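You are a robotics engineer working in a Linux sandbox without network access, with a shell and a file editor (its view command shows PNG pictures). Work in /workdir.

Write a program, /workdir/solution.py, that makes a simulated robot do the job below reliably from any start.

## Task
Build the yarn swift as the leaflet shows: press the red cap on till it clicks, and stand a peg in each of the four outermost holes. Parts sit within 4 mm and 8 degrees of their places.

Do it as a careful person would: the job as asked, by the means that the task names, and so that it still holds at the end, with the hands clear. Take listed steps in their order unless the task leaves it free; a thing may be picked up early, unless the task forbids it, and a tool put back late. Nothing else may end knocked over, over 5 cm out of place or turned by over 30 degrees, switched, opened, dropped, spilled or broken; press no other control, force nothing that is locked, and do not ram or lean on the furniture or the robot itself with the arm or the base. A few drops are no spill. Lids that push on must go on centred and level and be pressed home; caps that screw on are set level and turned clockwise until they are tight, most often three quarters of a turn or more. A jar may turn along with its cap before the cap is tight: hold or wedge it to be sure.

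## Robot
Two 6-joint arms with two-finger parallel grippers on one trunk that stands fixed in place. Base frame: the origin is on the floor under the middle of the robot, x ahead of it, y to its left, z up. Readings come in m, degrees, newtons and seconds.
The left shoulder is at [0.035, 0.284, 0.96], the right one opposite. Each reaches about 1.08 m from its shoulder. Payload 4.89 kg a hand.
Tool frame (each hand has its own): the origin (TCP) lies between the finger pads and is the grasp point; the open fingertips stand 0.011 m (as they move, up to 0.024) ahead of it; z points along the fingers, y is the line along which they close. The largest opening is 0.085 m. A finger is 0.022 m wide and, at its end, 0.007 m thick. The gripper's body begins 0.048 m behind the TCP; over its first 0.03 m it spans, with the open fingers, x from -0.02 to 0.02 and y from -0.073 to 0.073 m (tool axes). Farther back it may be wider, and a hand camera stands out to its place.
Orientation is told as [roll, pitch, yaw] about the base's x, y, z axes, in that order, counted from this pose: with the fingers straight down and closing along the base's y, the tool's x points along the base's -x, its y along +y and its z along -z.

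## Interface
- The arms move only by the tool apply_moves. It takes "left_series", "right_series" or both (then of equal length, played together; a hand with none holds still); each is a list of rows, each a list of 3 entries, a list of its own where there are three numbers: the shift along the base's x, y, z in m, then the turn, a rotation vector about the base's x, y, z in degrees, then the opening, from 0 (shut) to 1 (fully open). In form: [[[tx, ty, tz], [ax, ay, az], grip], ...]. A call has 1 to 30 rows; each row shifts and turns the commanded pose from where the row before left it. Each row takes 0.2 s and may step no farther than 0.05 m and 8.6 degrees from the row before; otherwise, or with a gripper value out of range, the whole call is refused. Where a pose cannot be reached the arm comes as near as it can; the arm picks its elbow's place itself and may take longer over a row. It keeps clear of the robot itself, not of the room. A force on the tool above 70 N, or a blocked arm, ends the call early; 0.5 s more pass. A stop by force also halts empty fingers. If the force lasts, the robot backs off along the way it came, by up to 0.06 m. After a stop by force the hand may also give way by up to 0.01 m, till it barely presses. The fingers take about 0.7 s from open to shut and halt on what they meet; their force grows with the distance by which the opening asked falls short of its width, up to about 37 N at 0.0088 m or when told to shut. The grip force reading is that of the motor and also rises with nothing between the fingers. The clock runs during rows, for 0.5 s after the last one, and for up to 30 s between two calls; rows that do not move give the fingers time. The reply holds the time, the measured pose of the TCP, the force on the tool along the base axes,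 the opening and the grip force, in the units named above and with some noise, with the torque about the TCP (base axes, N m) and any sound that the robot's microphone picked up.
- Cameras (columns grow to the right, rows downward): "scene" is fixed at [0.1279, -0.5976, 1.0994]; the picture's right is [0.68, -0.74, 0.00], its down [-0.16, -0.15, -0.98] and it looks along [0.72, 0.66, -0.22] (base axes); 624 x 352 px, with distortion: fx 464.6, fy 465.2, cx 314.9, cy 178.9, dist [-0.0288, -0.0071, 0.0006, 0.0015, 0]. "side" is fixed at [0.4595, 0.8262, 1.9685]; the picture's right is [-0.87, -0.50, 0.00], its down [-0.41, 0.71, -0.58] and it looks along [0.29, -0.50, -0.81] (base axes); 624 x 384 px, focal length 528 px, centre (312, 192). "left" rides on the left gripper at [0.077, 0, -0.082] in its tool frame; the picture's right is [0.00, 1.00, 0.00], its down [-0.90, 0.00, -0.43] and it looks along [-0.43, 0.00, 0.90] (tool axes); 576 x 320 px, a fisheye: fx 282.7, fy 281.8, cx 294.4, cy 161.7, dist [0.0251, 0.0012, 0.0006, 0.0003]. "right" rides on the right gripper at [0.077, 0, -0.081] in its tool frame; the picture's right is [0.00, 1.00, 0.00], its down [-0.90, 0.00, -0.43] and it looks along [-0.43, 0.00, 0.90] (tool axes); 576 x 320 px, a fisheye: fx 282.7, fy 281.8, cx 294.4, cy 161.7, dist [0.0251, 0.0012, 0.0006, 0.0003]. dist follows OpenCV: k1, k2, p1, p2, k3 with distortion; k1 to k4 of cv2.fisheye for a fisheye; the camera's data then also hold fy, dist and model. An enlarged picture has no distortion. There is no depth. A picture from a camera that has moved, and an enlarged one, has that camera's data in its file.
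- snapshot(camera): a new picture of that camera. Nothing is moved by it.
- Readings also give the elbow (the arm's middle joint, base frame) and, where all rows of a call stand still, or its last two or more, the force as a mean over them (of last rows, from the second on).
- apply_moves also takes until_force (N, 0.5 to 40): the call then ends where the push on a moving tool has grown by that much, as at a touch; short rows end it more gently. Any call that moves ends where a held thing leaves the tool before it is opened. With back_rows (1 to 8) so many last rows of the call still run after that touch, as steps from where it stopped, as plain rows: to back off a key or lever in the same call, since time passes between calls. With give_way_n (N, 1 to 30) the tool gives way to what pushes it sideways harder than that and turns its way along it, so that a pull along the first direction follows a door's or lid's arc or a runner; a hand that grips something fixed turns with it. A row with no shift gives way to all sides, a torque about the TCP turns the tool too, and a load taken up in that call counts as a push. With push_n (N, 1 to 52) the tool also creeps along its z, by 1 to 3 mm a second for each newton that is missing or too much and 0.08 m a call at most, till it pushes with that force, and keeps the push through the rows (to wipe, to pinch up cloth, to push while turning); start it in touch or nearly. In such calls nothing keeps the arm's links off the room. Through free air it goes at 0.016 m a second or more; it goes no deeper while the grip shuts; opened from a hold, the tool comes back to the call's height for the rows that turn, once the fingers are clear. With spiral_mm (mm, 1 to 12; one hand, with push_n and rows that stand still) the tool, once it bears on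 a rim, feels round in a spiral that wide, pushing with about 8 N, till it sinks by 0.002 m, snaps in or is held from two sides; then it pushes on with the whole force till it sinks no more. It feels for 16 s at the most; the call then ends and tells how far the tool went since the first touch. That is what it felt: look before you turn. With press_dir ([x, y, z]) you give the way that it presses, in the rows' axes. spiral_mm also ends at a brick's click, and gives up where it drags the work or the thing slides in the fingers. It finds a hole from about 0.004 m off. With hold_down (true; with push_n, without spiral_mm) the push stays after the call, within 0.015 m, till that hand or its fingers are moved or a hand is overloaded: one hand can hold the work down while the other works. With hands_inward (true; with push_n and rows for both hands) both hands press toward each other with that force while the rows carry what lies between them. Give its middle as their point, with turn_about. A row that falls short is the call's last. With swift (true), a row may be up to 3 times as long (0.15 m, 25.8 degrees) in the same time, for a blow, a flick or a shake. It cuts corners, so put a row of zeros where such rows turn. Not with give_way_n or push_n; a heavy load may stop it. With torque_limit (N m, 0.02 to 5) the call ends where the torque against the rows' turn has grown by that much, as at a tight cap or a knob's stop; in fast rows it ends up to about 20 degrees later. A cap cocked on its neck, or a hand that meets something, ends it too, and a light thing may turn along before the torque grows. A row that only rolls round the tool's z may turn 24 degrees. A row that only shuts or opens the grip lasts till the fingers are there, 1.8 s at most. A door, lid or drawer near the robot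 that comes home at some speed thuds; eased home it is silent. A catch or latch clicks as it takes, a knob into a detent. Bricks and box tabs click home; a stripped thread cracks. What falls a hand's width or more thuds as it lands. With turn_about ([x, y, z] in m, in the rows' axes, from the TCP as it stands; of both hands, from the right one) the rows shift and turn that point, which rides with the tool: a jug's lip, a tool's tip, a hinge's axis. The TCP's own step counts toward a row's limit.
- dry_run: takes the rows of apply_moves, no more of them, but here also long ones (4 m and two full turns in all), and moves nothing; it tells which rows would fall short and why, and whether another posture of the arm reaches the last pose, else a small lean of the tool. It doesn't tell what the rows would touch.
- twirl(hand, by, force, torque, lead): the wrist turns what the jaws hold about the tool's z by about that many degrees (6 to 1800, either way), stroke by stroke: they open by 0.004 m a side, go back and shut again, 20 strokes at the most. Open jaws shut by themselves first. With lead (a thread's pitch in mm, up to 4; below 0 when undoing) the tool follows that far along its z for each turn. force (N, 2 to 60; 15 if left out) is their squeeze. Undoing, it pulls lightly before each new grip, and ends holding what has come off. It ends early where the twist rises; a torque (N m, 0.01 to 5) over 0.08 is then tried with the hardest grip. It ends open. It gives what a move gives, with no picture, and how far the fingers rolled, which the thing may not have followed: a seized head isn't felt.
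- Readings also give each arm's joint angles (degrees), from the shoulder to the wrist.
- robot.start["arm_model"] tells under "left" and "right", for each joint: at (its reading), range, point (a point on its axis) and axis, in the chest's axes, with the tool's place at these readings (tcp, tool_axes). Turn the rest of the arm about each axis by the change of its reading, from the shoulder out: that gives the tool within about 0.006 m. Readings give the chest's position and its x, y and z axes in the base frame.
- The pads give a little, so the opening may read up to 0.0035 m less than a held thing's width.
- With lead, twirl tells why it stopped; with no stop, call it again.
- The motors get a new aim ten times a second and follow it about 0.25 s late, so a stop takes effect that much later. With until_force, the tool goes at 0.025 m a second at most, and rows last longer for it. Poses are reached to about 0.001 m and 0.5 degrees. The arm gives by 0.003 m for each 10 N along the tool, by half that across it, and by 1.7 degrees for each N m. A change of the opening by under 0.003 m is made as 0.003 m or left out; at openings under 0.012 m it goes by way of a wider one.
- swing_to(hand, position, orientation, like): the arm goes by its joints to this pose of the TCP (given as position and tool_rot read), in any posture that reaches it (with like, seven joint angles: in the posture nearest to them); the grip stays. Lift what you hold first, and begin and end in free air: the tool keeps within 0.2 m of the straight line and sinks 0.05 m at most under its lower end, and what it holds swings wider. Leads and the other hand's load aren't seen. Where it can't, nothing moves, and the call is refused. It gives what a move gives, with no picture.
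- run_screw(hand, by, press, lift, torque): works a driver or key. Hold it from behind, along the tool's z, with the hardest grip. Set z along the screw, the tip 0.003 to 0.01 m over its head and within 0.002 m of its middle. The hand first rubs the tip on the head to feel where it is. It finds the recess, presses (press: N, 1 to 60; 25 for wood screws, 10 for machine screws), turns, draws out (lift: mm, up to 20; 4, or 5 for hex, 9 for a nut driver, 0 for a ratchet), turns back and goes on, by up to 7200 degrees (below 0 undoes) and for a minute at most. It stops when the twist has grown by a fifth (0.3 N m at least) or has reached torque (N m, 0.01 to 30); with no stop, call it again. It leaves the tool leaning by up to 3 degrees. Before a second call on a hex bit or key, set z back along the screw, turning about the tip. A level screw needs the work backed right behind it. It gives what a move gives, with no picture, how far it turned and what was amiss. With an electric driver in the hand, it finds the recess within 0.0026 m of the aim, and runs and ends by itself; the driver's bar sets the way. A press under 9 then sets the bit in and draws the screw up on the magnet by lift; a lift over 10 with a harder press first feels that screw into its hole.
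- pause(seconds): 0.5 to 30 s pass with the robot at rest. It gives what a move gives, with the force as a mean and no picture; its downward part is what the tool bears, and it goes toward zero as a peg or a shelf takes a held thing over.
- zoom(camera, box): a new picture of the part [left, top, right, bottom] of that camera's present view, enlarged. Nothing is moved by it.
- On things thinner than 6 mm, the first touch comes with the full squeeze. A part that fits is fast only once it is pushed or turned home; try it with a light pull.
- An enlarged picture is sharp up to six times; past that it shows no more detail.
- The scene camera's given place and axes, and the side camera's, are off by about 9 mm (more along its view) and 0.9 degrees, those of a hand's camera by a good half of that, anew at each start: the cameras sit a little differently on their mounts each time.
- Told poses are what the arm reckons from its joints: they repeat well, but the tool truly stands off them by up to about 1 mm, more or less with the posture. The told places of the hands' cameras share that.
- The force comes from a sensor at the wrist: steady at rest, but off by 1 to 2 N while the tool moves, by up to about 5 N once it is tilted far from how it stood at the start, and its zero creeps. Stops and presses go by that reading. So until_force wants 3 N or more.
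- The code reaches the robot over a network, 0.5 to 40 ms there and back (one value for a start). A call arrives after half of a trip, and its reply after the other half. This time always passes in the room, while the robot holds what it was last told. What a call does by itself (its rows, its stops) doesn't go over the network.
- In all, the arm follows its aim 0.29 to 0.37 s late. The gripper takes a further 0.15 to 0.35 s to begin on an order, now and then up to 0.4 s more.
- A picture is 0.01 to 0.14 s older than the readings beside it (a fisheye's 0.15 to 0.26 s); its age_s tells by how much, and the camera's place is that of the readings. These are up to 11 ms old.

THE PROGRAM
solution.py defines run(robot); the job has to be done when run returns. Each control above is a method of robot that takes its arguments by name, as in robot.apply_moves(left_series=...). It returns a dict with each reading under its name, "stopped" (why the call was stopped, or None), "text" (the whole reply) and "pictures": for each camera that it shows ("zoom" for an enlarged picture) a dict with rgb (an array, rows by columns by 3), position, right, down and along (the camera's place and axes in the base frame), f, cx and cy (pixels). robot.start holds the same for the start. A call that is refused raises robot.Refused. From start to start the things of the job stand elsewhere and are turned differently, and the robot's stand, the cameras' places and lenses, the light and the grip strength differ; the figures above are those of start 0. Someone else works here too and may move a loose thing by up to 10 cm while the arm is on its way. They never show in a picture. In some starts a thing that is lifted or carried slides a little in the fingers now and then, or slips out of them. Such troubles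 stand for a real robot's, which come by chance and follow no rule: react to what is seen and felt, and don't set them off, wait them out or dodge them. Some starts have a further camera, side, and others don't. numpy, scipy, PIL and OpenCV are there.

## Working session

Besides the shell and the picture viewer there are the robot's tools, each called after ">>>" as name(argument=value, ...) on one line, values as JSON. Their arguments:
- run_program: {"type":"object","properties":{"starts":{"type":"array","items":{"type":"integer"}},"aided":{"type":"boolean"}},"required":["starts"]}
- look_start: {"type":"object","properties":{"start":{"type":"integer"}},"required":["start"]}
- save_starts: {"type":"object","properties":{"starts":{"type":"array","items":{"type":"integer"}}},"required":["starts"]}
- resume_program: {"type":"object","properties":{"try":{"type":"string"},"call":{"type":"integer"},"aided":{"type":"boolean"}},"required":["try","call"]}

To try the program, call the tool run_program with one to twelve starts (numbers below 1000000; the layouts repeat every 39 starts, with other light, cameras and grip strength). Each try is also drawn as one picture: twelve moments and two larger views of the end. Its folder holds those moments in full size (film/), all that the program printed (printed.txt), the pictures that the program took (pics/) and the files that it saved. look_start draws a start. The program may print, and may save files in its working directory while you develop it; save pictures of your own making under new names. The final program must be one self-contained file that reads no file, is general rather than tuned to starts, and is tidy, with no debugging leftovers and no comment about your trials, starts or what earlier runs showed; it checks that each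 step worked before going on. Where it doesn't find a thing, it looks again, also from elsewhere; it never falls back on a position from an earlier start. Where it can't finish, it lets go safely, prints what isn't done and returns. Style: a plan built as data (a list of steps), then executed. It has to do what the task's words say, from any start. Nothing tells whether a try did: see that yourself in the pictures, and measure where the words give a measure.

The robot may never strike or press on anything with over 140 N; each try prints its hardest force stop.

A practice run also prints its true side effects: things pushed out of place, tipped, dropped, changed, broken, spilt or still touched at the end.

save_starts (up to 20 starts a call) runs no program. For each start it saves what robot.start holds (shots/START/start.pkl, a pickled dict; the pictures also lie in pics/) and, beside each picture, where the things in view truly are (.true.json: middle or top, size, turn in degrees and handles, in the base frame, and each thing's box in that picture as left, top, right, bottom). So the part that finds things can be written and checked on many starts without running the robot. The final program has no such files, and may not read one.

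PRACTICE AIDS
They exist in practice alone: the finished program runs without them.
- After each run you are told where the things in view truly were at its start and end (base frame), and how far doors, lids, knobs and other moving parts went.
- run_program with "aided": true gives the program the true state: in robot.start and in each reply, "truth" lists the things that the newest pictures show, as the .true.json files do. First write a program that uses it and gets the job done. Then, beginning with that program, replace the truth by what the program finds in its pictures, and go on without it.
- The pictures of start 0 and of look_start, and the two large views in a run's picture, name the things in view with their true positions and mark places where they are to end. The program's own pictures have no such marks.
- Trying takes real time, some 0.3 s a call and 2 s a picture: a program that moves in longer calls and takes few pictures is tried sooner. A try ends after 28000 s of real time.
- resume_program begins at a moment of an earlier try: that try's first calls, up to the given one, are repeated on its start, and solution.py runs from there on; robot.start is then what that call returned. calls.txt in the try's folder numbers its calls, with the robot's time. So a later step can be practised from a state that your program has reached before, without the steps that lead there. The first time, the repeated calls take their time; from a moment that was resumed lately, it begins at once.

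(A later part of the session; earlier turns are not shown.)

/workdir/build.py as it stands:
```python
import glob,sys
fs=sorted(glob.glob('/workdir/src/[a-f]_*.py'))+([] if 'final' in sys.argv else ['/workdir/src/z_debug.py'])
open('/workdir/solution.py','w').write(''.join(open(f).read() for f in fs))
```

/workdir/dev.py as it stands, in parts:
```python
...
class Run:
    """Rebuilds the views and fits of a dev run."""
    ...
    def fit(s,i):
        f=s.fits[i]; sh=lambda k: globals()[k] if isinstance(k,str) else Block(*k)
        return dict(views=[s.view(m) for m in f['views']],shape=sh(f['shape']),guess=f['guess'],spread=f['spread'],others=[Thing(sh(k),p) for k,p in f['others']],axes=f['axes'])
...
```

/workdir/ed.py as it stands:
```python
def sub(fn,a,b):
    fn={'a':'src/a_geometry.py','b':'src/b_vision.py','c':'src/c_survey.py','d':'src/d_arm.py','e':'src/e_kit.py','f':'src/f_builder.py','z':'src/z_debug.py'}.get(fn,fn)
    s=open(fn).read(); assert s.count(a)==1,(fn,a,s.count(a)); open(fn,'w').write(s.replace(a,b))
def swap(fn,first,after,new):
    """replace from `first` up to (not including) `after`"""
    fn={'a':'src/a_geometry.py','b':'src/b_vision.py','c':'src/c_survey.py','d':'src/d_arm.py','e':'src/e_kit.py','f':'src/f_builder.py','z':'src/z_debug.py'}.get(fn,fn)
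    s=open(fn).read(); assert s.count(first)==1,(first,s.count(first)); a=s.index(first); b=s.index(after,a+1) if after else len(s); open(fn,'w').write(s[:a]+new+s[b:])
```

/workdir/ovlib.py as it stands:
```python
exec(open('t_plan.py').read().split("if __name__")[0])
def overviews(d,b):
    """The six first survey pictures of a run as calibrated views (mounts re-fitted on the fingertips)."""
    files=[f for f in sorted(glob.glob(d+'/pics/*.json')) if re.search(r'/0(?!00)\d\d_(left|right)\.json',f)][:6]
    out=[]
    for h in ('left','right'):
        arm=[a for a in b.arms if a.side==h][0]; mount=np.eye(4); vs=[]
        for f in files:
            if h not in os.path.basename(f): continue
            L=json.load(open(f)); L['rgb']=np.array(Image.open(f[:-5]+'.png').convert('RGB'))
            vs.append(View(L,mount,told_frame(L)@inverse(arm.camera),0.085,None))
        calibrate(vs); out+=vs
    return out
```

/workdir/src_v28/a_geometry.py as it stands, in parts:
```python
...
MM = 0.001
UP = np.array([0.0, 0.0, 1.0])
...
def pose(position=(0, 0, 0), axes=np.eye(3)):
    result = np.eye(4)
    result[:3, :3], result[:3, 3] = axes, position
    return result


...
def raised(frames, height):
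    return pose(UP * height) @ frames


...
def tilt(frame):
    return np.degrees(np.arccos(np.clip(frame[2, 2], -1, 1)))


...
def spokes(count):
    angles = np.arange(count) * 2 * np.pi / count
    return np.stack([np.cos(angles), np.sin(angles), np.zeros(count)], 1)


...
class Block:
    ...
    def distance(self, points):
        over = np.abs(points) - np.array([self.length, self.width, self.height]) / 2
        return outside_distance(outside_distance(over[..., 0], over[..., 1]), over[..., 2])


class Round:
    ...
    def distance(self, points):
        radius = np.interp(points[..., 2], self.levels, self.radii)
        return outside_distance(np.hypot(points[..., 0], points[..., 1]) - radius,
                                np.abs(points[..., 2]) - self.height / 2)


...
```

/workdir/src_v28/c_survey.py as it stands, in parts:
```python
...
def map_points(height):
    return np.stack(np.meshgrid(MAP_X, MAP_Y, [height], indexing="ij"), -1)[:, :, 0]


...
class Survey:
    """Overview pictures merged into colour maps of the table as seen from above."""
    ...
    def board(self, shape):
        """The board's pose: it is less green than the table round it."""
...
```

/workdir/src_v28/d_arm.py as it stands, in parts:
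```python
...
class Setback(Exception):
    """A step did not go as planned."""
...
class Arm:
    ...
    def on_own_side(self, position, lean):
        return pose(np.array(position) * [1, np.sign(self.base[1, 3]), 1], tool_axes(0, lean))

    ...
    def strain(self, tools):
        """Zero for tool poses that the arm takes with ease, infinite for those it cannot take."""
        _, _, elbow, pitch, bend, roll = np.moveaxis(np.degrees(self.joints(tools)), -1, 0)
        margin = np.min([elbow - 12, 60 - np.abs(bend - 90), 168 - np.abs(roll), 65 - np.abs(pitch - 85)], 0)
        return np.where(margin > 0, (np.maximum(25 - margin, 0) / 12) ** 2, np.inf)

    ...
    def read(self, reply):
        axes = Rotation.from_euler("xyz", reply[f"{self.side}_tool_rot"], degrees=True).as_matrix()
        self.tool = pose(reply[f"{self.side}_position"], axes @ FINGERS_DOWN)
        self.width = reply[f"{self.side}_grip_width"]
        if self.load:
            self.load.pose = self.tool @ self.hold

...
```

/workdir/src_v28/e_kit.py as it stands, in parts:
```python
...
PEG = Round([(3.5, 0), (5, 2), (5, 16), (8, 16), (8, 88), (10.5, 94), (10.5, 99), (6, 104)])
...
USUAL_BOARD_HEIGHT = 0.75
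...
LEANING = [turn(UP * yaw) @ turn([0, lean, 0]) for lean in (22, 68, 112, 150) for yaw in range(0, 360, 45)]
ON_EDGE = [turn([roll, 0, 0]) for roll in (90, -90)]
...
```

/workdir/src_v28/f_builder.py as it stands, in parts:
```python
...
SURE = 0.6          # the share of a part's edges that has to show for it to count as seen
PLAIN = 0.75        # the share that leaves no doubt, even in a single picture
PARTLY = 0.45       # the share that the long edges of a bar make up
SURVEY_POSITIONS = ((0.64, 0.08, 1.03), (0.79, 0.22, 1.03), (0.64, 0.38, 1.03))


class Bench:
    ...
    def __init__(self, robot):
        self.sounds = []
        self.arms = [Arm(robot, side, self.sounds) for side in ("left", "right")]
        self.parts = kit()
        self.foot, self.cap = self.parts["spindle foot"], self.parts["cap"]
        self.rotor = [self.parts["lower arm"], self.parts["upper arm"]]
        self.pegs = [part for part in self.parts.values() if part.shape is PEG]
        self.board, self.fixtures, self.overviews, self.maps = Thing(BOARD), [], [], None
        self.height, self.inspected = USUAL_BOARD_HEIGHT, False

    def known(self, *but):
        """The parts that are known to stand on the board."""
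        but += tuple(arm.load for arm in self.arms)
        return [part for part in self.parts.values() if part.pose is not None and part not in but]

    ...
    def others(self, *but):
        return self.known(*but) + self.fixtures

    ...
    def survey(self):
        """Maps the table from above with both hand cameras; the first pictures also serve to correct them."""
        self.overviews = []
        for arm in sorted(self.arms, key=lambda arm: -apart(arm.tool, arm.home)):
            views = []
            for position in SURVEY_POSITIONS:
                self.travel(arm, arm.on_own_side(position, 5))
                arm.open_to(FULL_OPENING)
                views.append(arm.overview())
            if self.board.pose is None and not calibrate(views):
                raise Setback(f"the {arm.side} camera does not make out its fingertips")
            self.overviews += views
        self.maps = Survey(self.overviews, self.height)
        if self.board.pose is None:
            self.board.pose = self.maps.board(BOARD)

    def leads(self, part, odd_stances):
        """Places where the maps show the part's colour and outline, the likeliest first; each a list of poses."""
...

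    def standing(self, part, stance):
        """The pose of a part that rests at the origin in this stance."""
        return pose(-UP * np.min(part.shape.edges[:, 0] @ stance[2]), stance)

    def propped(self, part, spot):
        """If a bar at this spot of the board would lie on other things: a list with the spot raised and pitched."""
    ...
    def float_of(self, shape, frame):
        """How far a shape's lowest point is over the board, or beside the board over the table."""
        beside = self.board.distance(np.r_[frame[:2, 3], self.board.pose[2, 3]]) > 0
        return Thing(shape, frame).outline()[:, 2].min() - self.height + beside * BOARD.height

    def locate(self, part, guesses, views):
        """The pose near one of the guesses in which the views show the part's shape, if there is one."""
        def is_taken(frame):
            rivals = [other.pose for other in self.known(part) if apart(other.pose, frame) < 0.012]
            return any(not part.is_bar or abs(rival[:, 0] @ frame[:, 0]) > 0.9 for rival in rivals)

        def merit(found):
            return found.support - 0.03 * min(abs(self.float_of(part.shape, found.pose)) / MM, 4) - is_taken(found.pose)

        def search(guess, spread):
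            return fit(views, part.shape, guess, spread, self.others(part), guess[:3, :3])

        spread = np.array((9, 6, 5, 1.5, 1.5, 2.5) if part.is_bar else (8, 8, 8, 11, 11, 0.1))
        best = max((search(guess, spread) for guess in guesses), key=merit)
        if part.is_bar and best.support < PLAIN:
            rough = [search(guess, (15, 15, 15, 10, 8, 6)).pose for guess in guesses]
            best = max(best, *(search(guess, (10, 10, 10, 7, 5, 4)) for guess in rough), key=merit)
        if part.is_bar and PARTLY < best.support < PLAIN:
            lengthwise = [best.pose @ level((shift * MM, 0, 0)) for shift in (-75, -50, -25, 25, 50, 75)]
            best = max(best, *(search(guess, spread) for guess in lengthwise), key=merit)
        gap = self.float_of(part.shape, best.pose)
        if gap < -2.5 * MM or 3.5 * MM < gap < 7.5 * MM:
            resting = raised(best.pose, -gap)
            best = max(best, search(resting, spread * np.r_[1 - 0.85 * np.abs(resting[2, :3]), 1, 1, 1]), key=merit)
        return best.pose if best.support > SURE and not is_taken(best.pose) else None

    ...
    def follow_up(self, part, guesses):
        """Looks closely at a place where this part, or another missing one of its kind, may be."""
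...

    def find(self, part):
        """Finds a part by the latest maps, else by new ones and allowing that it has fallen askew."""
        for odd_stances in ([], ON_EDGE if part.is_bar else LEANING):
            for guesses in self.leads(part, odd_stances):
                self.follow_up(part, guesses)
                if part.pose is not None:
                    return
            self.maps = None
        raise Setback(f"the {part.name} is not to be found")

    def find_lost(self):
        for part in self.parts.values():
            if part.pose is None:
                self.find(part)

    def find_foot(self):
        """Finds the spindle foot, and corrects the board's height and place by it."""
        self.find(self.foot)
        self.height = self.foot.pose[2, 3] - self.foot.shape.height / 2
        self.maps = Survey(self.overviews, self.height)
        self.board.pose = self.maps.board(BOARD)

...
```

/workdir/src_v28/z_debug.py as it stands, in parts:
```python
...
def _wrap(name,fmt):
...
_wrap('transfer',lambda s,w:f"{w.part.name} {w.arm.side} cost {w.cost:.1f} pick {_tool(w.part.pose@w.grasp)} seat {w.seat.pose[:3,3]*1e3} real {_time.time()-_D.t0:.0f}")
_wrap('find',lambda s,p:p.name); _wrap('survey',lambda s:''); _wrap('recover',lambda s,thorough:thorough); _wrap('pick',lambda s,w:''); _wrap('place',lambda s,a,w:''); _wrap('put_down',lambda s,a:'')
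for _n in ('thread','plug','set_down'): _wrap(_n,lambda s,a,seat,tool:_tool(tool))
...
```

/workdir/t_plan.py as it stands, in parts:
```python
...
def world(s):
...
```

```bash
cd /workdir && cat > t_leads2.py <<'EOF'
exec(open('ovlib.py').read())
runs={}
for d in sorted(glob.glob('runs/0[12][0-9]_start*')+glob.glob('runs/030_start*')):
    if int(d[5:8])>=18 and os.path.exists(d+'/pics/017_right.json') : runs[int(d.split('start')[1])%39]=d
ORD=dict(old=['peg 1','peg 2','peg 3','peg 4','hub','collar','cap'],new=['hub','collar','cap','peg 1','peg 2','peg 3','peg 4'])
for s in map(int,sys.argv[1:]):
    if s not in runs: print(s,'none'); continue
    b=world(s); T={n:p.pose for n,p in b.parts.items()}; b.fixtures=[]
    b.maps=Survey(overviews(runs[s],b),.749); out=[]
    for key,order in ORD.items():
        for n in order: b.parts[n].pose=None
        line_=[]
        for n in order:
            p=b.parts[n]
            if p.pose is not None: p=[q for q in b.pegs if q.pose is None][0]
            L=b.leads(p,[]); same=[m for m,q in b.parts.items() if q.pose is None and (q.colour,q.girth)==(p.colour,p.girth)]
            for i,g in enumerate(L):
                m=min(same,key=lambda m:np.linalg.norm((T[m]-g[0])[:2,3])); e=np.linalg.norm((T[m]-g[0])[:2,3])*1e3
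                if e<20 and (tilt(g[0])<5 or p.shape is not PEG): break
            else: i='X'; m=same[0]; e=min(np.linalg.norm((T[k]-g[0])[:2,3])*1e3 for g in L for k in same) if L else -1
            b.parts[m].pose=T[m]; line_.append(f"{n[:3]}{i}:{e:<2.0f}")
        out.append(' '.join(line_))
    print(f"{s:2d}",' || '.join(out),flush=True)
EOF
export OMP_NUM_THREADS=1 OPENBLAS_NUM_THREADS=1; (python3 t_leads2.py $(seq 0 19) > tmp/l1.txt 2>&1 & python3 t_leads2.py $(seq 20 38) > tmp/l2.txt 2>&1; wait); cat tmp/l1.txt tmp/l2.txt
```

```text
0 none
 1 peg0:4  peg0:3  peg0:4  peg0:10 hub0:3  col0:3  cap0:7  || hub0:3  col0:3  cap0:4  peg0:4  peg0:3  peg0:7  peg0:7 
 2 peg0:3  peg0:0  peg0:4  peg0:0  hub0:1  col0:5  cap0:11 || hub0:1  col0:5  cap0:11 peg0:3  peg0:0  peg0:0  peg0:4 
 3 peg0:4  peg0:8  peg0:7  peg0:4  hub0:5  col0:6  cap0:3  || hub0:5  col0:6  cap0:3  peg0:4  peg0:8  peg0:4  peg0:7 
 4 peg0:8  peg0:7  peg0:7  peg0:8  hub0:4  col0:0  cap0:7  || hub0:4  col0:0  cap0:7  peg0:8  peg0:7  peg0:7  peg0:8 
 5 peg0:4  peg0:6  peg0:4  peg1:9  hub0:3  col0:4  cap0:3  || hub0:3  col0:4  cap0:3  peg0:4  peg0:4  peg0:6  peg0:9 
 6 peg0:6  peg0:7  peg0:3  peg0:7  hub0:5  col0:4  cap0:1  || hub0:5  col0:4  cap0:1  peg0:6  peg0:3  peg0:7  peg0:7 
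 7 peg0:3  peg0:3  peg0:3  peg0:7  hub0:1  col0:1  cap0:5  || hub0:1  col0:1  cap0:5  peg0:3  peg0:3  peg0:3  peg0:7 
 8 peg0:1  peg0:3  peg0:3  peg0:4  hub0:1  col0:5  cap0:3  || hub0:1  col0:5  cap0:3  peg0:1  peg0:3  peg0:3  peg0:4 
 9 peg0:3  peg0:3  peg0:4  peg0:7  hub0:2  col0:5  cap0:2  || hub0:2  col0:5  cap0:2  peg0:3  peg0:3  peg0:4  peg0:7 
10 peg0:4  peg0:1  peg0:5  peg0:4  hub0:1  col0:2  cap0:5  || hub0:1  col0:2  cap0:8  peg0:1  peg0:4  peg0:4  peg0:5 
11 peg0:3  peg0:4  peg1:4  peg1:5  hub0:5  col0:5  cap0:3  || hub0:8  col0:5  cap0:3  peg0:3  peg0:4  peg0:7  peg0:4 
12 peg0:4  peg0:5  peg1:2  peg1:3  hub0:4  col0:6  cap0:3  || hub0:6  col0:6  cap0:3  peg0:4  peg0:5  peg0:2  peg0:3 
13 peg0:4  peg0:5  peg0:6  peg0:6  hub0:8  col0:6  cap0:4  || hub0:8  col0:6  cap0:4  peg0:4  peg0:8  peg0:6  peg0:6 
14 peg0:3  peg0:6  peg0:7  peg0:9  hub0:5  col0:1  cap0:1  || hub0:7  col0:5  cap0:1  peg0:3  peg0:6  peg0:3  peg0:7 
15 none
16 none
17 peg0:3  peg0:3  peg0:3  peg0:7  hub0:1  col0:3  cap0:4  || hub0:1  col0:3  cap0:4  peg0:3  peg0:3  peg0:3  peg0:7 
18 peg0:4  peg0:7  peg1:1  peg1:4  hub0:2  col0:4  cap0:1  || hub0:2  col0:4  cap0:1  peg0:4  peg0:7  peg0:1  peg0:4 
19 peg0:4  peg0:8  peg0:8  peg0:9  hub0:8  col0:4  cap0:1  || hub0:8  col0:4  cap0:1  peg0:8  peg0:2  peg0:8  peg0:9 
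20 peg0:7  peg0:4  peg0:7  peg0:3  hub0:7  col0:6  cap0:4  || hub0:9  col0:2  cap0:4  peg0:6  peg0:7  peg0:6  peg0:7 
21 none
22 peg0:4  peg0:0  peg0:5  peg0:2  hub0:7  col0:5  cap0:3  || hub0:7  col0:5  cap0:3  peg0:1  peg0:4  peg0:0  peg0:3 
23 none
24 none
25 none
26 none
27 none
28 none
29 none
30 peg0:6  peg0:7  peg0:3  peg0:7  hub0:4  col0:2  cap0:1  || hub0:4  col0:2  cap0:1  peg0:6  peg0:7  peg0:3  peg0:7 
31 peg0:1  peg0:5  peg0:4  pegX:37 hub0:6  col0:6  cap0:2  || hub0:6  col0:6  cap0:2  peg0:4  peg0:5  peg0:7  peg0:1 
32 none
33 peg0:3  peg0:3  peg0:1  peg0:9  hub0:1  col0:5  cap0:2  || hub0:1  col0:3  cap0:2  peg0:1  peg0:4  peg0:3  peg0:3 
34 none
35 none
36 none
37 peg0:8  peg0:7  peg0:4  peg0:4  hub1:2  col0:3  cap0:3  || hub1:2  col0:3  cap0:3  peg0:8  peg0:7  peg0:4  peg0:4 
38 peg0:1  peg0:4  peg0:1  peg1:1  hub0:4  col0:10 cap0:2  || hub0:4  col0:14 cap0:2  peg0:1  peg0:4  peg0:1  peg0:1 
```

```bash
cd /workdir && sed -i "s#and os.path.exists(d+'/pics/017_right.json') ##" t_leads2.py && export OMP_NUM_THREADS=1 OPENBLAS_NUM_THREADS=1; (python3 t_leads2.py 0 15 16 21 23 24 25 26 > tmp/l1.txt 2>&1 & python3 t_leads2.py 27 28 29 32 34 35 36 > tmp/l2.txt 2>&1; wait); cat tmp/l1.txt tmp/l2.txt
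cat > t_wide31.py <<'EOF'
exec(open('dev.py').read())
r=Run('031_start31'); T=np.array([.875,-.23,.803])
lines=open(r.d+'/debug.txt').read().split('\n'); idx=[]
for a,b in zip(lines,lines[1:]):
    if 'FOLLOW_UP peg 4' in a and 'tilt 0.0' in a and re.search(r'\[ 9\d\d',a): idx.append(int(re.search(r'fit(\d+)',b)[1]))
for i in idx:
    a=r.fit(i); out=[]
    for sp in ((20,20,6,4,4,.1),(30,30,6,4,4,.1)):
        g=fit(a['views'],a['shape'],a['guess'],sp,a['others'],a['axes'])
        f=fit(a['views'],a['shape'],g.pose,a['spread'],a['others'],g.pose[:3,:3])
        out.append(f"{g.support:.2f}->{f.support:.2f} err {np.linalg.norm(f.pose[:3,3]-T)*1e3:.0f}")
    print(i,a['guess'][:3,3]*1e3,f"{r.fits[i]['support']:.2f}",out)
EOF
python3 t_wide31.py; cat ed.py
```

```text
 0 peg0:4  peg0:1  peg0:2  peg0:1  hub0:7  col0:5  cap0:3  || hub0:10 col0:5  cap0:3  peg0:4  peg0:4  peg0:3  peg0:4 
15 peg0:3  peg0:4  peg0:3  peg0:3  hub0:4  col0:5  cap0:5  || hub0:4  col0:5  cap0:5  peg0:3  peg0:4  peg0:3  peg0:3 
16 peg0:5  peg0:4  peg0:1  peg0:1  hub0:3  col0:1  cap0:4  || hub0:3  col0:1  cap0:4  peg0:1  peg0:4  peg0:4  peg0:5 
21 peg0:1  peg0:1  peg0:4  peg0:4  hub0:3  col0:6  cap0:4  || hub0:3  col0:6  cap0:4  peg0:1  peg0:1  peg0:4  peg0:4 
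23 peg0:4  peg0:1  peg0:1  peg1:2  hub0:5  col0:7  cap0:1  || hub0:5  col0:10 cap0:1  peg0:4  peg0:1  peg0:1  peg0:2 
24 peg0:7  peg0:1  peg0:7  peg0:4  hub0:1  col0:2  cap0:5  || hub0:1  col0:2  cap0:5  peg0:7  peg0:1  peg0:7  peg0:4 
25 peg0:4  peg0:3  peg0:4  peg0:0  hub0:1  col0:3  cap0:2  || hub0:1  col0:3  cap0:2  peg0:4  peg0:0  peg0:3  peg0:4 
26 peg0:4  peg0:3  peg0:0  peg0:7  hub0:0  col0:0  cap0:2  || hub0:0  col0:0  cap0:2  peg0:4  peg0:3  peg0:0  peg0:7 
27 peg0:4  peg0:3  peg0:3  peg0:0  hub0:2  col0:2  cap0:5  || hub0:2  col0:2  cap0:5  peg0:4  peg0:3  peg0:3  peg0:0 
28 peg0:3  peg0:3  peg0:4  peg0:7  hub0:6  col0:6  cap0:4  || hub0:10 col0:6  cap0:4  peg0:3  peg0:3  peg0:4  peg0:7 
29 peg0:3  peg0:6  peg0:4  peg0:5  hub0:0  col0:4  cap0:4  || hub0:0  col0:4  cap0:4  peg0:3  peg0:6  peg0:4  peg0:5 
32 peg0:7  peg0:7  peg0:4  peg0:4  hub0:3  col0:4  cap0:2  || hub0:5  col0:4  cap0:2  peg0:7  peg0:7  peg0:4  peg0:4 
34 peg0:6  peg0:6  peg0:7  peg0:7  hub0:3  col0:3  cap0:0  || hub0:3  col0:3  cap0:0  peg0:6  peg0:6  peg0:7  peg0:7 
35 peg0:4  peg0:1  peg0:4  peg0:4  hub0:4  col0:6  cap0:4  || hub0:4  col0:6  cap0:5  peg0:1  peg0:2  peg0:4  peg0:4 
36 peg0:4  peg0:0  peg0:0  peg0:3  hub0:3  col0:3  cap0:1  || hub0:3  col0:3  cap0:1  peg0:4  peg0:0  peg0:0  peg0:3 
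11 [ 915.   -232.    800.67] 0.32 ['0.43->0.90 err 1', '0.90->0.90 err 1']
51 [ 912.   -232.    800.67] 0.20 ['0.90->0.89 err 1', '0.89->0.89 err 1']
190 [ 915.   -232.    800.67] 0.31 ['0.91->0.92 err 0', '0.99->0.99 err 50']
231 [ 912.   -232.    800.67] 0.24 ['0.88->0.90 err 0', '0.90->0.90 err 0']
369 [ 912.   -232.    800.67] 0.24 ['0.90->0.90 err 1', '0.90->0.90 err 1']
409 [ 915.   -232.    800.67] 0.32 ['0.92->0.92 err 1', '0.83->0.97 err 50']
555 [ 915.   -232.    800.67] 0.17 ['0.93->0.93 err 1', '0.93->0.93 err 1']
597 [ 912.   -232.    800.67] 0.25 ['0.90->0.90 err 1', '0.90->0.90 err 1']
736 [ 915.   -232.    800.67] 0.30 ['0.93->0.93 err 1', '0.93->0.93 err 1']
776 [ 915.   -232.    800.67] 0.23 ['0.92->0.91 err 1', '0.91->0.91 err 1']
915 [ 912.   -232.    800.67] 0.31 ['0.78->0.89 err 1', '0.89->0.89 err 1']
956 [ 915.   -232.    800.67] 0.31 ['0.91->0.92 err 1', '0.92->0.92 err 1']
1102 [ 915.   -232.    800.67] 0.32 ['0.90->0.93 err 1', '0.89->0.93 err 1']
1143 [ 915.   -232.    800.67] 0.30 ['0.89->0.92 err 1', '0.92->0.92 err 1']
1279 [ 912.   -232.    800.67] 0.16 ['0.86->0.86 err 1', '0.86->0.86 err 1']
1322 [ 912.   -232.    800.67] 0.19 ['0.90->0.89 err 1', '0.90->0.89 err 1']
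1462 [ 912.   -232.    800.67] 0.30 ['0.90->0.90 err 1', '0.90->0.90 err 1']
1503 [ 915.   -232.    800.67] 0.32 ['0.90->0.93 err 1', '0.93->0.93 err 1']
def sub(fn,a,b):
    fn={'a':'src/a_geometry.py','b':'src/b_vision.py','c':'src/c_survey.py','d':'src/d_arm.py','e':'src/e_kit.py','f':'src/f_builder.py','z':'src/z_debug.py'}.get(fn,fn)
    s=open(fn).read(); assert s.count(a)==1,(fn,a,s.count(a)); open(fn,'w').write(s.replace(a,b))
def swap(fn,first,after,new):
    """replace from `first` up to (not including) `after`"""
    fn={'a':'src/a_geometry.py','b':'src/b_vision.py','c':'src/c_survey.py','d':'src/d_arm.py','e':'src/e_kit.py','f':'src/f_builder.py','z':'src/z_debug.py'}.get(fn,fn)
    s=open(fn).read(); assert s.count(first)==1,(first,s.count(first)); a=s.index(first); b=s.index(after,a+1) if after else len(s); open(fn,'w').write(s[:a]+new+s[b:])
```

```bash
cd /workdir && sed -n 1,25p src/a_geometry.py && grep -n "def spokes" -A4 src/a_geometry.py && grep -n "self.find\b\|self.find(\|find_lost\|leads(" src/*.py && sed -n 279,500p src/f_builder.py
```

```text
"""Builds the yarn swift: stacks the parts on the spindle, clicks the cap on, stands the pegs.

Every part is found by its colour, measured by fitting its edges in enlarged hand-camera
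pictures, measured again in the fingers, and checked once it is in its place.
Lengths are in metres, angles in degrees, poses are 4 x 4 matrices in the base frame.
"""
import re
from collections import Counter
from contextlib import contextmanager, suppress
from copy import copy
from dataclasses import dataclass, field
from functools import lru_cache
from itertools import product
from typing import Callable

import cv2
import numpy as np
from scipy import ndimage
from scipy.spatial.transform import Rotation

MM = 0.001
UP = np.array([0.0, 0.0, 1.0])
FINGERS_DOWN = np.diag([-1.0, 1.0, -1.0])


119:def spokes(count):
120-    angles = np.arange(count) * 2 * np.pi / count
121-    return np.stack([np.cos(angles), np.sin(angles), np.zeros(count)], 1)
122-
123-
src/f_builder.py:132:    def leads(self, part, odd_stances):
src/f_builder.py:216:            for guesses in self.leads(part, odd_stances):
src/f_builder.py:223:    def find_lost(self):
src/f_builder.py:226:                self.find(part)
src/f_builder.py:230:        self.find(self.foot)
src/f_builder.py:237:        self.find_lost()
src/f_builder.py:666:        self.find_lost()
NEARLY = 5 * MM     # from this height over its seat a part drops home by itself
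FEATHER, TOUCH, NUDGE, PRESSES = 3.5, 5, 8, (18, 27, 36)     # newtons


class Builder(Bench):
    """Takes parts to their seats."""

    def posture_costs(self, arm, part, frame, tools, lift):
        """Costs of tool poses at a part that has this pose, as far as they don't depend on other things."""
        tips = np.array([(x, y * (part.span / 2 + 7 * MM), fingertip_reach(part.span))
                         for x in (-0.011, 0.011) for y in (-1, 1)])
        lowest = (tools[..., 2, :3] @ tips.T).min(-1) + tools[..., 2, 3]
        lean = np.degrees(np.arccos(np.clip(-tools[..., 2, 2], -1, 1)))
        usable = (lean < 61) & ((np.abs(tools[..., 2, 1]) < 0.45) | part.is_on_edge)
        usable &= lowest > Thing(part.shape, frame).outline()[:, 2].min() + 2.5 * MM
        costs = np.full(lean.shape, np.inf)
        costs[usable] = (np.maximum(arm.strain(tools[usable]), arm.strain(raised(tools[usable], lift)))
                         + (lean[usable] / 45) ** 2 + (arm.joints(tools[usable])[:, 5] / 2) ** 2)
        return costs

    def roomiest(self, arm, part, frame, tools, costs):
        """Of the tool poses at a part, the cheapest once the room round the hand is counted: its cost and index."""
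        things, costs, usable = [Thing(part.shape, frame), *self.obstacles(part)], costs.copy(), np.isfinite(costs)
        gaps = arm.gaps(tools[usable], things, part.opening) / MM
        costs[usable] += np.where(gaps.min(1) > 2.5, np.sum((np.maximum(9 - gaps[:, 1:], 0) / 6) ** 2, 1), np.inf)
        for index in np.argsort(costs)[:np.isfinite(costs).sum()]:
            way_up = np.array([raised(tools[index], height) for height in np.arange(0.015, 0.08, 0.015)])
            if arm.gaps(way_up, things, part.opening).min() > 2.5 * MM:
                return costs[index], index
        return np.inf, 0

    def best_way(self, part, start, seat):
        """The best hand and grasp that serve both at the start pose and at the seat."""
        (grips, grip_costs), turns, best = part.grips(), part.symmetries(), Way()
        ends = [(frame, frame @ turns @ grips[:, None], self.lift_for(part, frame)) for frame in (start, seat.pose)]
        for arm in self.arms:
            costs = [self.posture_costs(arm, part, *end) for end in ends]
            bounds = grip_costs + sum(cost.min(1) for cost in costs)
            for index in np.argsort(bounds):
                if bounds[index] >= best.cost - 1:
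                    break
                (taking, first), (leaving, _) = (self.roomiest(arm, part, frame, tools[index], cost[index])
                                                 for (frame, tools, _), cost in zip(ends, costs))
                if grip_costs[index] + taking + leaving < best.cost:
                    best = Way(grip_costs[index] + taking + leaving, arm, part, seat, turns[first] @ grips[index])
        return best

    def best_twist(self, arm, seat):
        """The harmless turn of the held part in the seat that suits the arm best, or None if none will do."""
        part, turns = arm.load, arm.load.symmetries()
        tools = seat.pose @ turns @ inverse(arm.hold)
        costs = self.posture_costs(arm, part, seat.pose, tools, self.lift_for(part, seat.pose))
        cost, index = self.roomiest(arm, part, seat.pose, tools, costs)
        return turns[index] if np.isfinite(cost) else None

    def lift_for(self, part, frame):
        """How far the hand has to rise from a grasp to be clear of the part, or the part to be off the spindle."""
        outline = Thing(part.shape, frame).outline()[:, 2]
        if self.foot.pose is not None and np.linalg.norm((frame - self.foot.pose)[:2, 3]) < 0.01:
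            return max(self.foot.pose[2, 3] + SPINDLE.height - outline.min() + HOVER, 0.05)
        return max(outline.max() - frame[2, 3] + 0.03, 0.05)

    def free_holes(self):
        """The outermost holes without a peg, the farthest first."""
        holes = [Seat(bar, level((end * OUTER_HOLE, 0, (bar.shape.height + PEG.height) / 2 - TENON)), TENON)
                 for bar in self.rotor if bar.seat for end in (1, -1)]
        holes = [hole for hole in holes if all(apart(hole.pose, peg.seat.pose) > 0.02 for peg in self.pegs if peg.seat)]
        return sorted(holes, key=lambda hole: -hole.pose[0, 3] - 0.5 * hole.pose[1, 3])

    def rests(self, part):
        """Seats where a part can be put down to be gripped anew: free holes, and roomy places on the board."""
        seats, others = [], self.others(part)
        if part.is_bar:
            stances = [turn(UP * yaw) @ side for yaw in (0, 90) for side in (TIPPING if part.is_on_edge else [UPRIGHT])]
        elif part.shape is PEG:
            stances = LYING[::2]
            seats = [hole for hole in self.free_holes() if all(apart(hole.pose, o.pose) > 0.02 for o in others)]
        else:
            stances = [UPRIGHT, *LYING[::2]]
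        if self.foot.pose is not None:
            others += [Thing(Block(0.34, 0.05, 0.3), self.foot.pose @ level(0, yaw)) for yaw in (0, 90)]
        places = [(x, y, BOARD.height / 2) for x in np.arange(-0.15, 0.1, 0.025) for y in np.arange(-0.4, 0.41, 0.025)]
        for stance in stances:
            frames = np.array([level(place) @ self.standing(part, stance) for place in places])
            points = np.array([carry(frame, part.shape.edges[::20, 0]) for frame in frames])
            on_board = np.all(np.abs(points[..., :2]) < np.array([BOARD.length, BOARD.width]) / 2, (1, 2))
            room = np.min([thing.distance(carry(self.board.pose, points)).min(1) for thing in others], 0)
            merit = np.where(on_board & (room > 0.012), np.minimum(room, 0.08), -np.inf)
            merit -= 0.1 * np.linalg.norm(frames[:, :2, 3] - (-0.1, 0), axis=1)
            if np.isfinite(merit.max()):
                seats.append(Seat(self.board, frames[merit.argmax()]))
        return seats

    def detour(self, candidates, seat=None):
        """The way to a rest from which the seat can be reached, failing that to any rest."""
        fallback = Way()
        for part in candidates:
            for rest in self.rests(part):
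                way = self.best_way(part, part.pose, rest)
                if way.arm and not rest.holds(part):
                    if not seat or self.best_way(part, rest.pose, seat).arm:
                        return way
                    fallback = fallback if fallback.arm else way
        return fallback

    def next_way(self, candidates, seat):
        """Takes the handiest candidate to the seat, or to a rest on the way.

        What lies in the seat, or is heavy and leans on the swift's arms, is cleared away first.
        """
        for part in self.loose():
            keep_free = [bar for bar in self.rotor if bar.seat and part.is_bar and tilt(part.pose) > 6]
            keep_free += [] if part in candidates else [Thing(candidates[0].shape, seat.pose)]
            if any(thing.distance(part.outline()).min() < 4 * MM for thing in keep_free):
                return self.detour([part])
        way = min((self.best_way(part, part.pose, seat) for part in candidates), key=lambda way: way.cost)
        return way if way.arm else self.detour(candidates, seat)

    @contextmanager
    def imagining(self, part, frame):
        """For planning: takes the part to have this pose, and what is built on it to have gone along."""
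        start = part.pose
        self.put(part, frame)
        yield
        self.put(part, start)

    def best_swing(self, angle):
        """The best hand and grasp for swinging the arms round the spindle by this angle, if they touch nothing."""
        part, best = self.rotor[0], Way()
        grips, grip_costs = part.grips()
        grasps = np.concatenate(part.symmetries()[:, None] @ grips)
        for arm in self.arms:
            costs = np.tile(grip_costs, 2)
            for swing in np.linspace(0, angle, 10):
                with self.imagining(part, part.pose @ level(0, swing)):
                    if any(bar.distance(other.outline()).min() < 5 * MM
                           for bar in self.rotor if bar.seat for other in self.loose()):
                        return best
                    costs += self.posture_costs(arm, part, part.pose, part.pose @ grasps, 0.08) / 5
                    usable = np.flatnonzero(np.isfinite(costs))
                    gaps = arm.gaps(part.pose @ grasps[usable], self.obstacles(part), part.opening)
                    costs[usable[gaps.min(1) < 5 * MM]] = np.inf
            cost, index = self.roomiest(arm, part, part.pose, part.pose @ grasps, costs)
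            if cost < best.cost:
                best = Way(cost, arm, part, part.seat, grasps[index])
        return best

    def best_press(self, part, shift=0 * UP):
        """The best hand and pose from a part's middle to set the shut fingertips on it and draw it by the shift."""
        turns, best = np.array(list(product(range(-120, 121, 15), range(0, 51, 10)))), Way()
        column = line(0 * UP, 0.06 * UP, 0.2 * MM)
        top = column[np.argmax(part.distance(part.pose[:3, 3] + column) > 0)]
        presses = np.array([pose(top, tool_axes(*angles)) @ pose((-0.01, 0, -fingertip_reach(0))) for angles in turns])
        tools = pose(part.pose[:3, 3]) @ presses
        for arm in self.arms:
            costs = (turns[:, 1] / 20) ** 2 + 0.3 * np.abs(arm.joints(tools) - arm.joints(arm.tool)).sum(1)
            costs[arm.gaps(tools, [part], MM)[:, 0] < -1.5 * MM] = np.inf
            for offset in (0 * UP, 0.025 * UP, 0.05 * UP, shift / 2, shift, shift + 0.05 * UP):
                gaps = arm.gaps(pose(offset) @ tools, self.obstacles(part), MM).min(1) / MM
                costs += arm.strain(pose(offset) @ tools) / 6 + np.where(gaps > 2.5, np.maximum(8 - gaps, 0), np.inf)
            if costs.min() < best.cost:
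                best = Way(costs.min(), arm, part, part.seat, presses[costs.argmin()])
        return best

    def poise(self, way):
        """Brings the shut fingertips just over a part; returns the tool pose in which they touch it."""
        tool, self.inspected = pose(way.part.pose[:3, 3]) @ way.grasp, False
        way.arm.open_to(0)
        self.travel(way.arm, raised(tool, 0.03))
        if way.arm.move(raised(tool, 5 * MM), 0.004, until_force=TOUCH):
            raise Setback(f"the fingers met something on their way to the {way.part.name}")
        return tool

    def hover(self, way):
        """Brings the open fingers over the grasp."""
        way.arm.open_to(way.part.opening)
        self.travel(way.arm, raised(way.part.pose @ way.grasp, self.lift_for(way.part, way.part.pose)))

    def close_on(self, way):
        arm, part = way.arm, way.part
        tool, self.inspected = part.pose @ way.grasp, False
        above = raised(tool, self.lift_for(part, part.pose) - 0.01)
        if apart(arm.tool, above) > 0.02:
            self.hover(way)
        touched = arm.follow(straight(arm.aim, above, 0.005) + straight(above, tool, 0.005), until_force=TOUCH + 1)
        if touched and apart(arm.tool, tool) > 2 * MM:
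            raise Setback(f"the fingers met something on their way to the {part.name}")
        arm.open_to(0)
        if abs(arm.width - part.span + MM) > 3.5 * MM:
            raise Setback(f"the fingers did not close on the {part.name}")

    def pick(self, way):
        arm, part, planned = way.arm, way.part, way.part.pose
        self.hover(way)
        self.confirm(arm, part)
        if apart(planned, part.pose) > 8 * MM:
            raise Setback(f"the {part.name} has moved")
        self.close_on(way)
        arm.load, arm.hold = part, inverse(way.grasp)
        arm.rise(self.lift_for(part, part.pose))

    def check_hold(self, arm, seat):
        """Measures how the part lies in the fingers and, in the same picture, where its support is."""
        part, sight = arm.load, arm.sight(arm.tool)
        entry = seat.pose[:3, 3] + UP * (seat.depth - part.shape.height / 2 - 0.015)
        points = np.r_[carry(part.pose, sight.edges(part, [])[0][:, 0]), [entry]]
        views = [arm.close_up(points[np.linalg.norm(points - sight.eye, axis=1) > 0.075], 0.012)]
        firm, slid = (fit(views, part.shape, part.pose, spread, self.others(), arm.tool[:3, :3])
                      for spread in ((0.8, 0.5, 0.8, 0.3, 1, 0.3), (6, 0.7, 6, 1, 8, 1)))
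        found = slid if slid.support > firm.support + 0.1 else firm
        if found.support < SURE:
            raise Setback(f"the {part.name} is not to be made out in the fingers")
        part.pose, arm.hold = found.pose, inverse(arm.tool) @ found.pose
        if seat.support is self.foot:
            lengthwise = 0.1 if part.is_bar else 1.5    # a bar hides what tells where along its length the foot is
            self.refit(self.foot, views, (lengthwise, 1.5, 0.5, 0.05, 0.05, 0.15))
        elif seat.support is not self.board:
            self.refit(seat.support, views, (1.2, 1.2, 0.5, 0.1, 0.1, 0.6))

    def line_up(self, arm, seat, height):
        """Holds the part over the seat and measures it in the fingers; returns the tool pose that seats it."""
        part = arm.load
```

```bash
cd /workdir && cat > tmp/edit1.py <<'EOF'
from ed import *
sub('a',"from itertools import product","from itertools import cycle, product")
sub('f',"SURVEY_POSITIONS = ((0.64, 0.08, 1.03), (0.79, 0.22, 1.03), (0.64, 0.38, 1.03))\n",
"""SURVEY_POSITIONS = np.array([(0.64, 0.08, 1.03), (0.79, 0.22, 1.03), (0.64, 0.38, 1.03)])
SURVEY_SHIFTS = (0 * UP, *0.04 * spokes(5)[[1, 4, 2, 0, 3]])    # each new survey looks from other places
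""")
sub('f',"        self.height, self.inspected = USUAL_BOARD_HEIGHT, False\n",
"        self.height, self.inspected, self.survey_shifts = USUAL_BOARD_HEIGHT, False, cycle(SURVEY_SHIFTS)\n")
sub('f',"""        self.overviews = []
        for arm in sorted""","""        self.overviews, positions = [], SURVEY_POSITIONS + next(self.survey_shifts)
        for arm in sorted""")
sub('f',"for position in SURVEY_POSITIONS:","for position in positions:")
swap('f',"    def leads(self","    def standing(self",'''    def leads(self, part, askew):
        """Places where the maps show the part's colour and outline, the likeliest first; each a list of poses."""
        if not self.maps:
            self.survey()
        beyond = self.board.distance(map_points(self.height + 0.015))
        weights = np.select([beyond < 0.03, beyond < 0.07], [1, 0.5], 0)
        odd_stances = (ON_EDGE if part.is_bar else LEANING) if askew else []
        spots = [(score, spot, group + odd_stances) for group in part.stances
                 for score, spot in self.maps.spots(part, group[0], weights, self.known())]
        return [[base @ self.standing(part, stance) for base in (spot, *self.propped(part, spot)) for stance in group]
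                for _, spot, group in sorted(spots, key=lambda spot: -spot[0])[:7 if askew else 4]]

''')
sub('f',"""            return fit(views, part.shape, guess, spread, self.others(part), guess[:3, :3])

        spread = np.array((9""","""            return fit(views, part.shape, guess, spread, self.others(part), guess[:3, :3])

        def search_sideways(guess, spread):
            return search(guess, spread * np.r_[1 - 0.85 * np.abs(guess[2, :3]), 1, 1, 1])

        spread = np.array((9""")
sub('f',"""        gap = self.float_of(part.shape, best.pose)
        if gap < -2.5 * MM or 3.5 * MM < gap < 7.5 * MM:
            resting = raised(best.pose, -gap)
            best = max(best, search(resting, spread * np.r_[1 - 0.85 * np.abs(resting[2, :3]), 1, 1, 1]), key=merit)
""","""        if not part.is_bar and best.support < SURE:
            farther = search(search_sideways(guesses[0], (22, 22, 22, 4, 4, 0.1)).pose, spread)
            best = farther if farther.support > PLAIN else best
        gap = self.float_of(part.shape, best.pose)
        if gap < -2.5 * MM or 3.5 * MM < gap < 7.5 * MM:
            best = max(best, search_sideways(raised(best.pose, -gap), spread), key=merit)
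""")
swap('f',"    def find(self, part)","    def find_foot(self",'''    def seek(self, part, askew):
        """Follows up the leads to a part until it is found."""
        for guesses in self.leads(part, askew):
            if part.pose is None:
                self.follow_up(part, guesses)

    def find(self, parts):
        """Finds what is missing of these parts by the latest maps, else by new ones and allowing that it lies askew."""
        for askew in (False, True):
            for part in parts:
                if part.pose is None:
                    self.seek(part, askew)
            missing = [part.name for part in parts if part.pose is None]
            if not missing:
                return
            self.maps = None
        raise Setback("not to be found: " + ", ".join(missing))

''')
sub('f',"self.find(self.foot)","self.find([self.foot])")
s=open('src/f_builder.py').read(); assert s.count('self.find_lost()')==2
open('src/f_builder.py','w').write(s.replace('self.find_lost()','self.find(self.parts.values())'))
sub('z',"_wrap('find',lambda s,p:p.name)","_wrap('seek',lambda s,p,a:f'{p.name} {a}')")
EOF
PYTHONPATH=. python3 tmp/edit1.py && awk 'length>120' src/[a-f]*.py; python3 build.py && cat > tmp/chk.py <<'EOF'
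exec(open('t_plan.py').read().split("if __name__")[0])
for s in (0,5,31):
    b=world(s)
    for arm in b.arms:
        print(s,arm.side,np.array([arm.strain(np.array([arm.on_own_side(p,5) for p in SURVEY_POSITIONS+sh])).max() for sh in SURVEY_SHIFTS]))
r=Run('031_start31'); T=np.array([.875,-.23,.803]); b=world(31)
part=min(b.pegs,key=lambda p:np.linalg.norm(p.pose[:3,3]-T)); part.pose=None; b.fixtures=[]
for n in ('hub','collar','cap'): b.parts[n].pose=None
lines=open(r.d+'/debug.txt').read().split('\n'); idx=[]
for a,c in zip(lines,lines[1:]):
    if 'FOLLOW_UP peg 4' in a: idx.append(int(re.search(r'fit(\d+)',c)[1]))
for i in idx[:40]:
    a=r.fit(i); t=time.time(); F=b.locate(part,[a['guess']],a['views'])
    print(i,a['guess'][:3,3]*1e3,f"tilt {tilt(a['guess']):.0f}",None if F is None else (F[:3,3]-T)*1e3,f"{time.time()-t:.1f}s")
EOF
python3 tmp/chk.py
```

```text
0 left [0. 0. 0. 0. 0. 0.]
0 right [0. 0. 0. 0. 0. 0.]
5 left [0. 0. 0. 0. 0. 0.]
5 right [0. 0. 0. 0. 0. 0.]
31 left [0. 0. 0. 0. 0. 0.]
31 right [0. 0. 0. 0. 0. 0.]Traceback (most recent call last):
  File "/workdir/tmp/chk.py", line 11, in <module>
    if 'FOLLOW_UP peg 4' in a: idx.append(int(re.search(r'fit(\d+)',c)[1]))
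                                              ~~~~~~~~~~~~~~~~~~~~~~~~^^^
TypeError: 'NoneType' object is not subscriptable
```

```bash
cd /workdir && sed -i "s/if 'FOLLOW_UP peg 4' in a: /if 'FOLLOW_UP peg 4' in a and ' fit' in c: /; s/idx\[:40\]/idx[:30]/" tmp/chk.py && python3 tmp/chk.py | tail -30
```

```text
8 [ 921.   -232.    759.17] tilt 90 None 1.6s
11 [ 915.   -232.    800.67] tilt 0 [-0.26  0.37  0.22] 2.8s
12 [ 726.   -118.    800.67] tilt 0 None 2.1s
14 [723.   -79.   759.17] tilt 90 None 1.8s
17 [ 921.   -232.    759.17] tilt 90 None 1.4s
51 [ 912.   -232.    800.67] tilt 0 [-0.53 -0.01  0.72] 1.7s
85 [ 726.   -121.    800.67] tilt 0 None 1.3s
118 [723.   -79.   759.17] tilt 90 None 2.3s
153 [ 723.   -133.    759.17] tilt 90 None 1.9s
187 [ 921.   -232.    759.17] tilt 90 None 1.3s
190 [ 915.   -232.    800.67] tilt 0 [-0.33  0.25  0.28] 2.0s
192 [ 726.   -121.    800.67] tilt 0 None 1.9s
194 [723.   -79.   759.17] tilt 90 None 2.6s
197 [ 921.   -232.    759.17] tilt 90 None 2.0s
231 [ 912.   -232.    800.67] tilt 0 [-0.21 -0.11  0.42] 2.1s
264 [ 726.   -121.    800.67] tilt 0 None 1.3s
297 [723.   -79.   759.17] tilt 90 None 2.9s
332 [ 723.   -133.    759.17] tilt 90 None 2.0s
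366 [ 921.   -232.    759.17] tilt 90 None 1.9s
369 [ 912.   -232.    800.67] tilt 0 [-0.43  0.29  0.27] 2.2s
370 [ 726.   -121.    800.67] tilt 0 None 1.9s
372 [723.   -79.   759.17] tilt 90 None 3.0s
375 [ 921.   -232.    759.17] tilt 90 None 1.5s
409 [ 915.   -232.    800.67] tilt 0 [-0.4   0.21  0.54] 1.8s
442 [ 726.   -121.    800.67] tilt 0 None 1.2s
475 [723.   -79.   759.17] tilt 90 None 1.8s
510 [ 723.   -133.    759.17] tilt 90 None 2.0s
552 [ 921.   -232.    759.17] tilt 90 None 1.3s
555 [ 915.   -232.    800.67] tilt 0 None 1.6s
557 [ 726.   -121.    800.67] tilt 0 None 1.5s
```

```bash
cd /workdir && python3 build.py final && cp solution.py final_v31.py && cp -r src src_v31 && wc -l solution.py
```

```text
1767 solution.py
```

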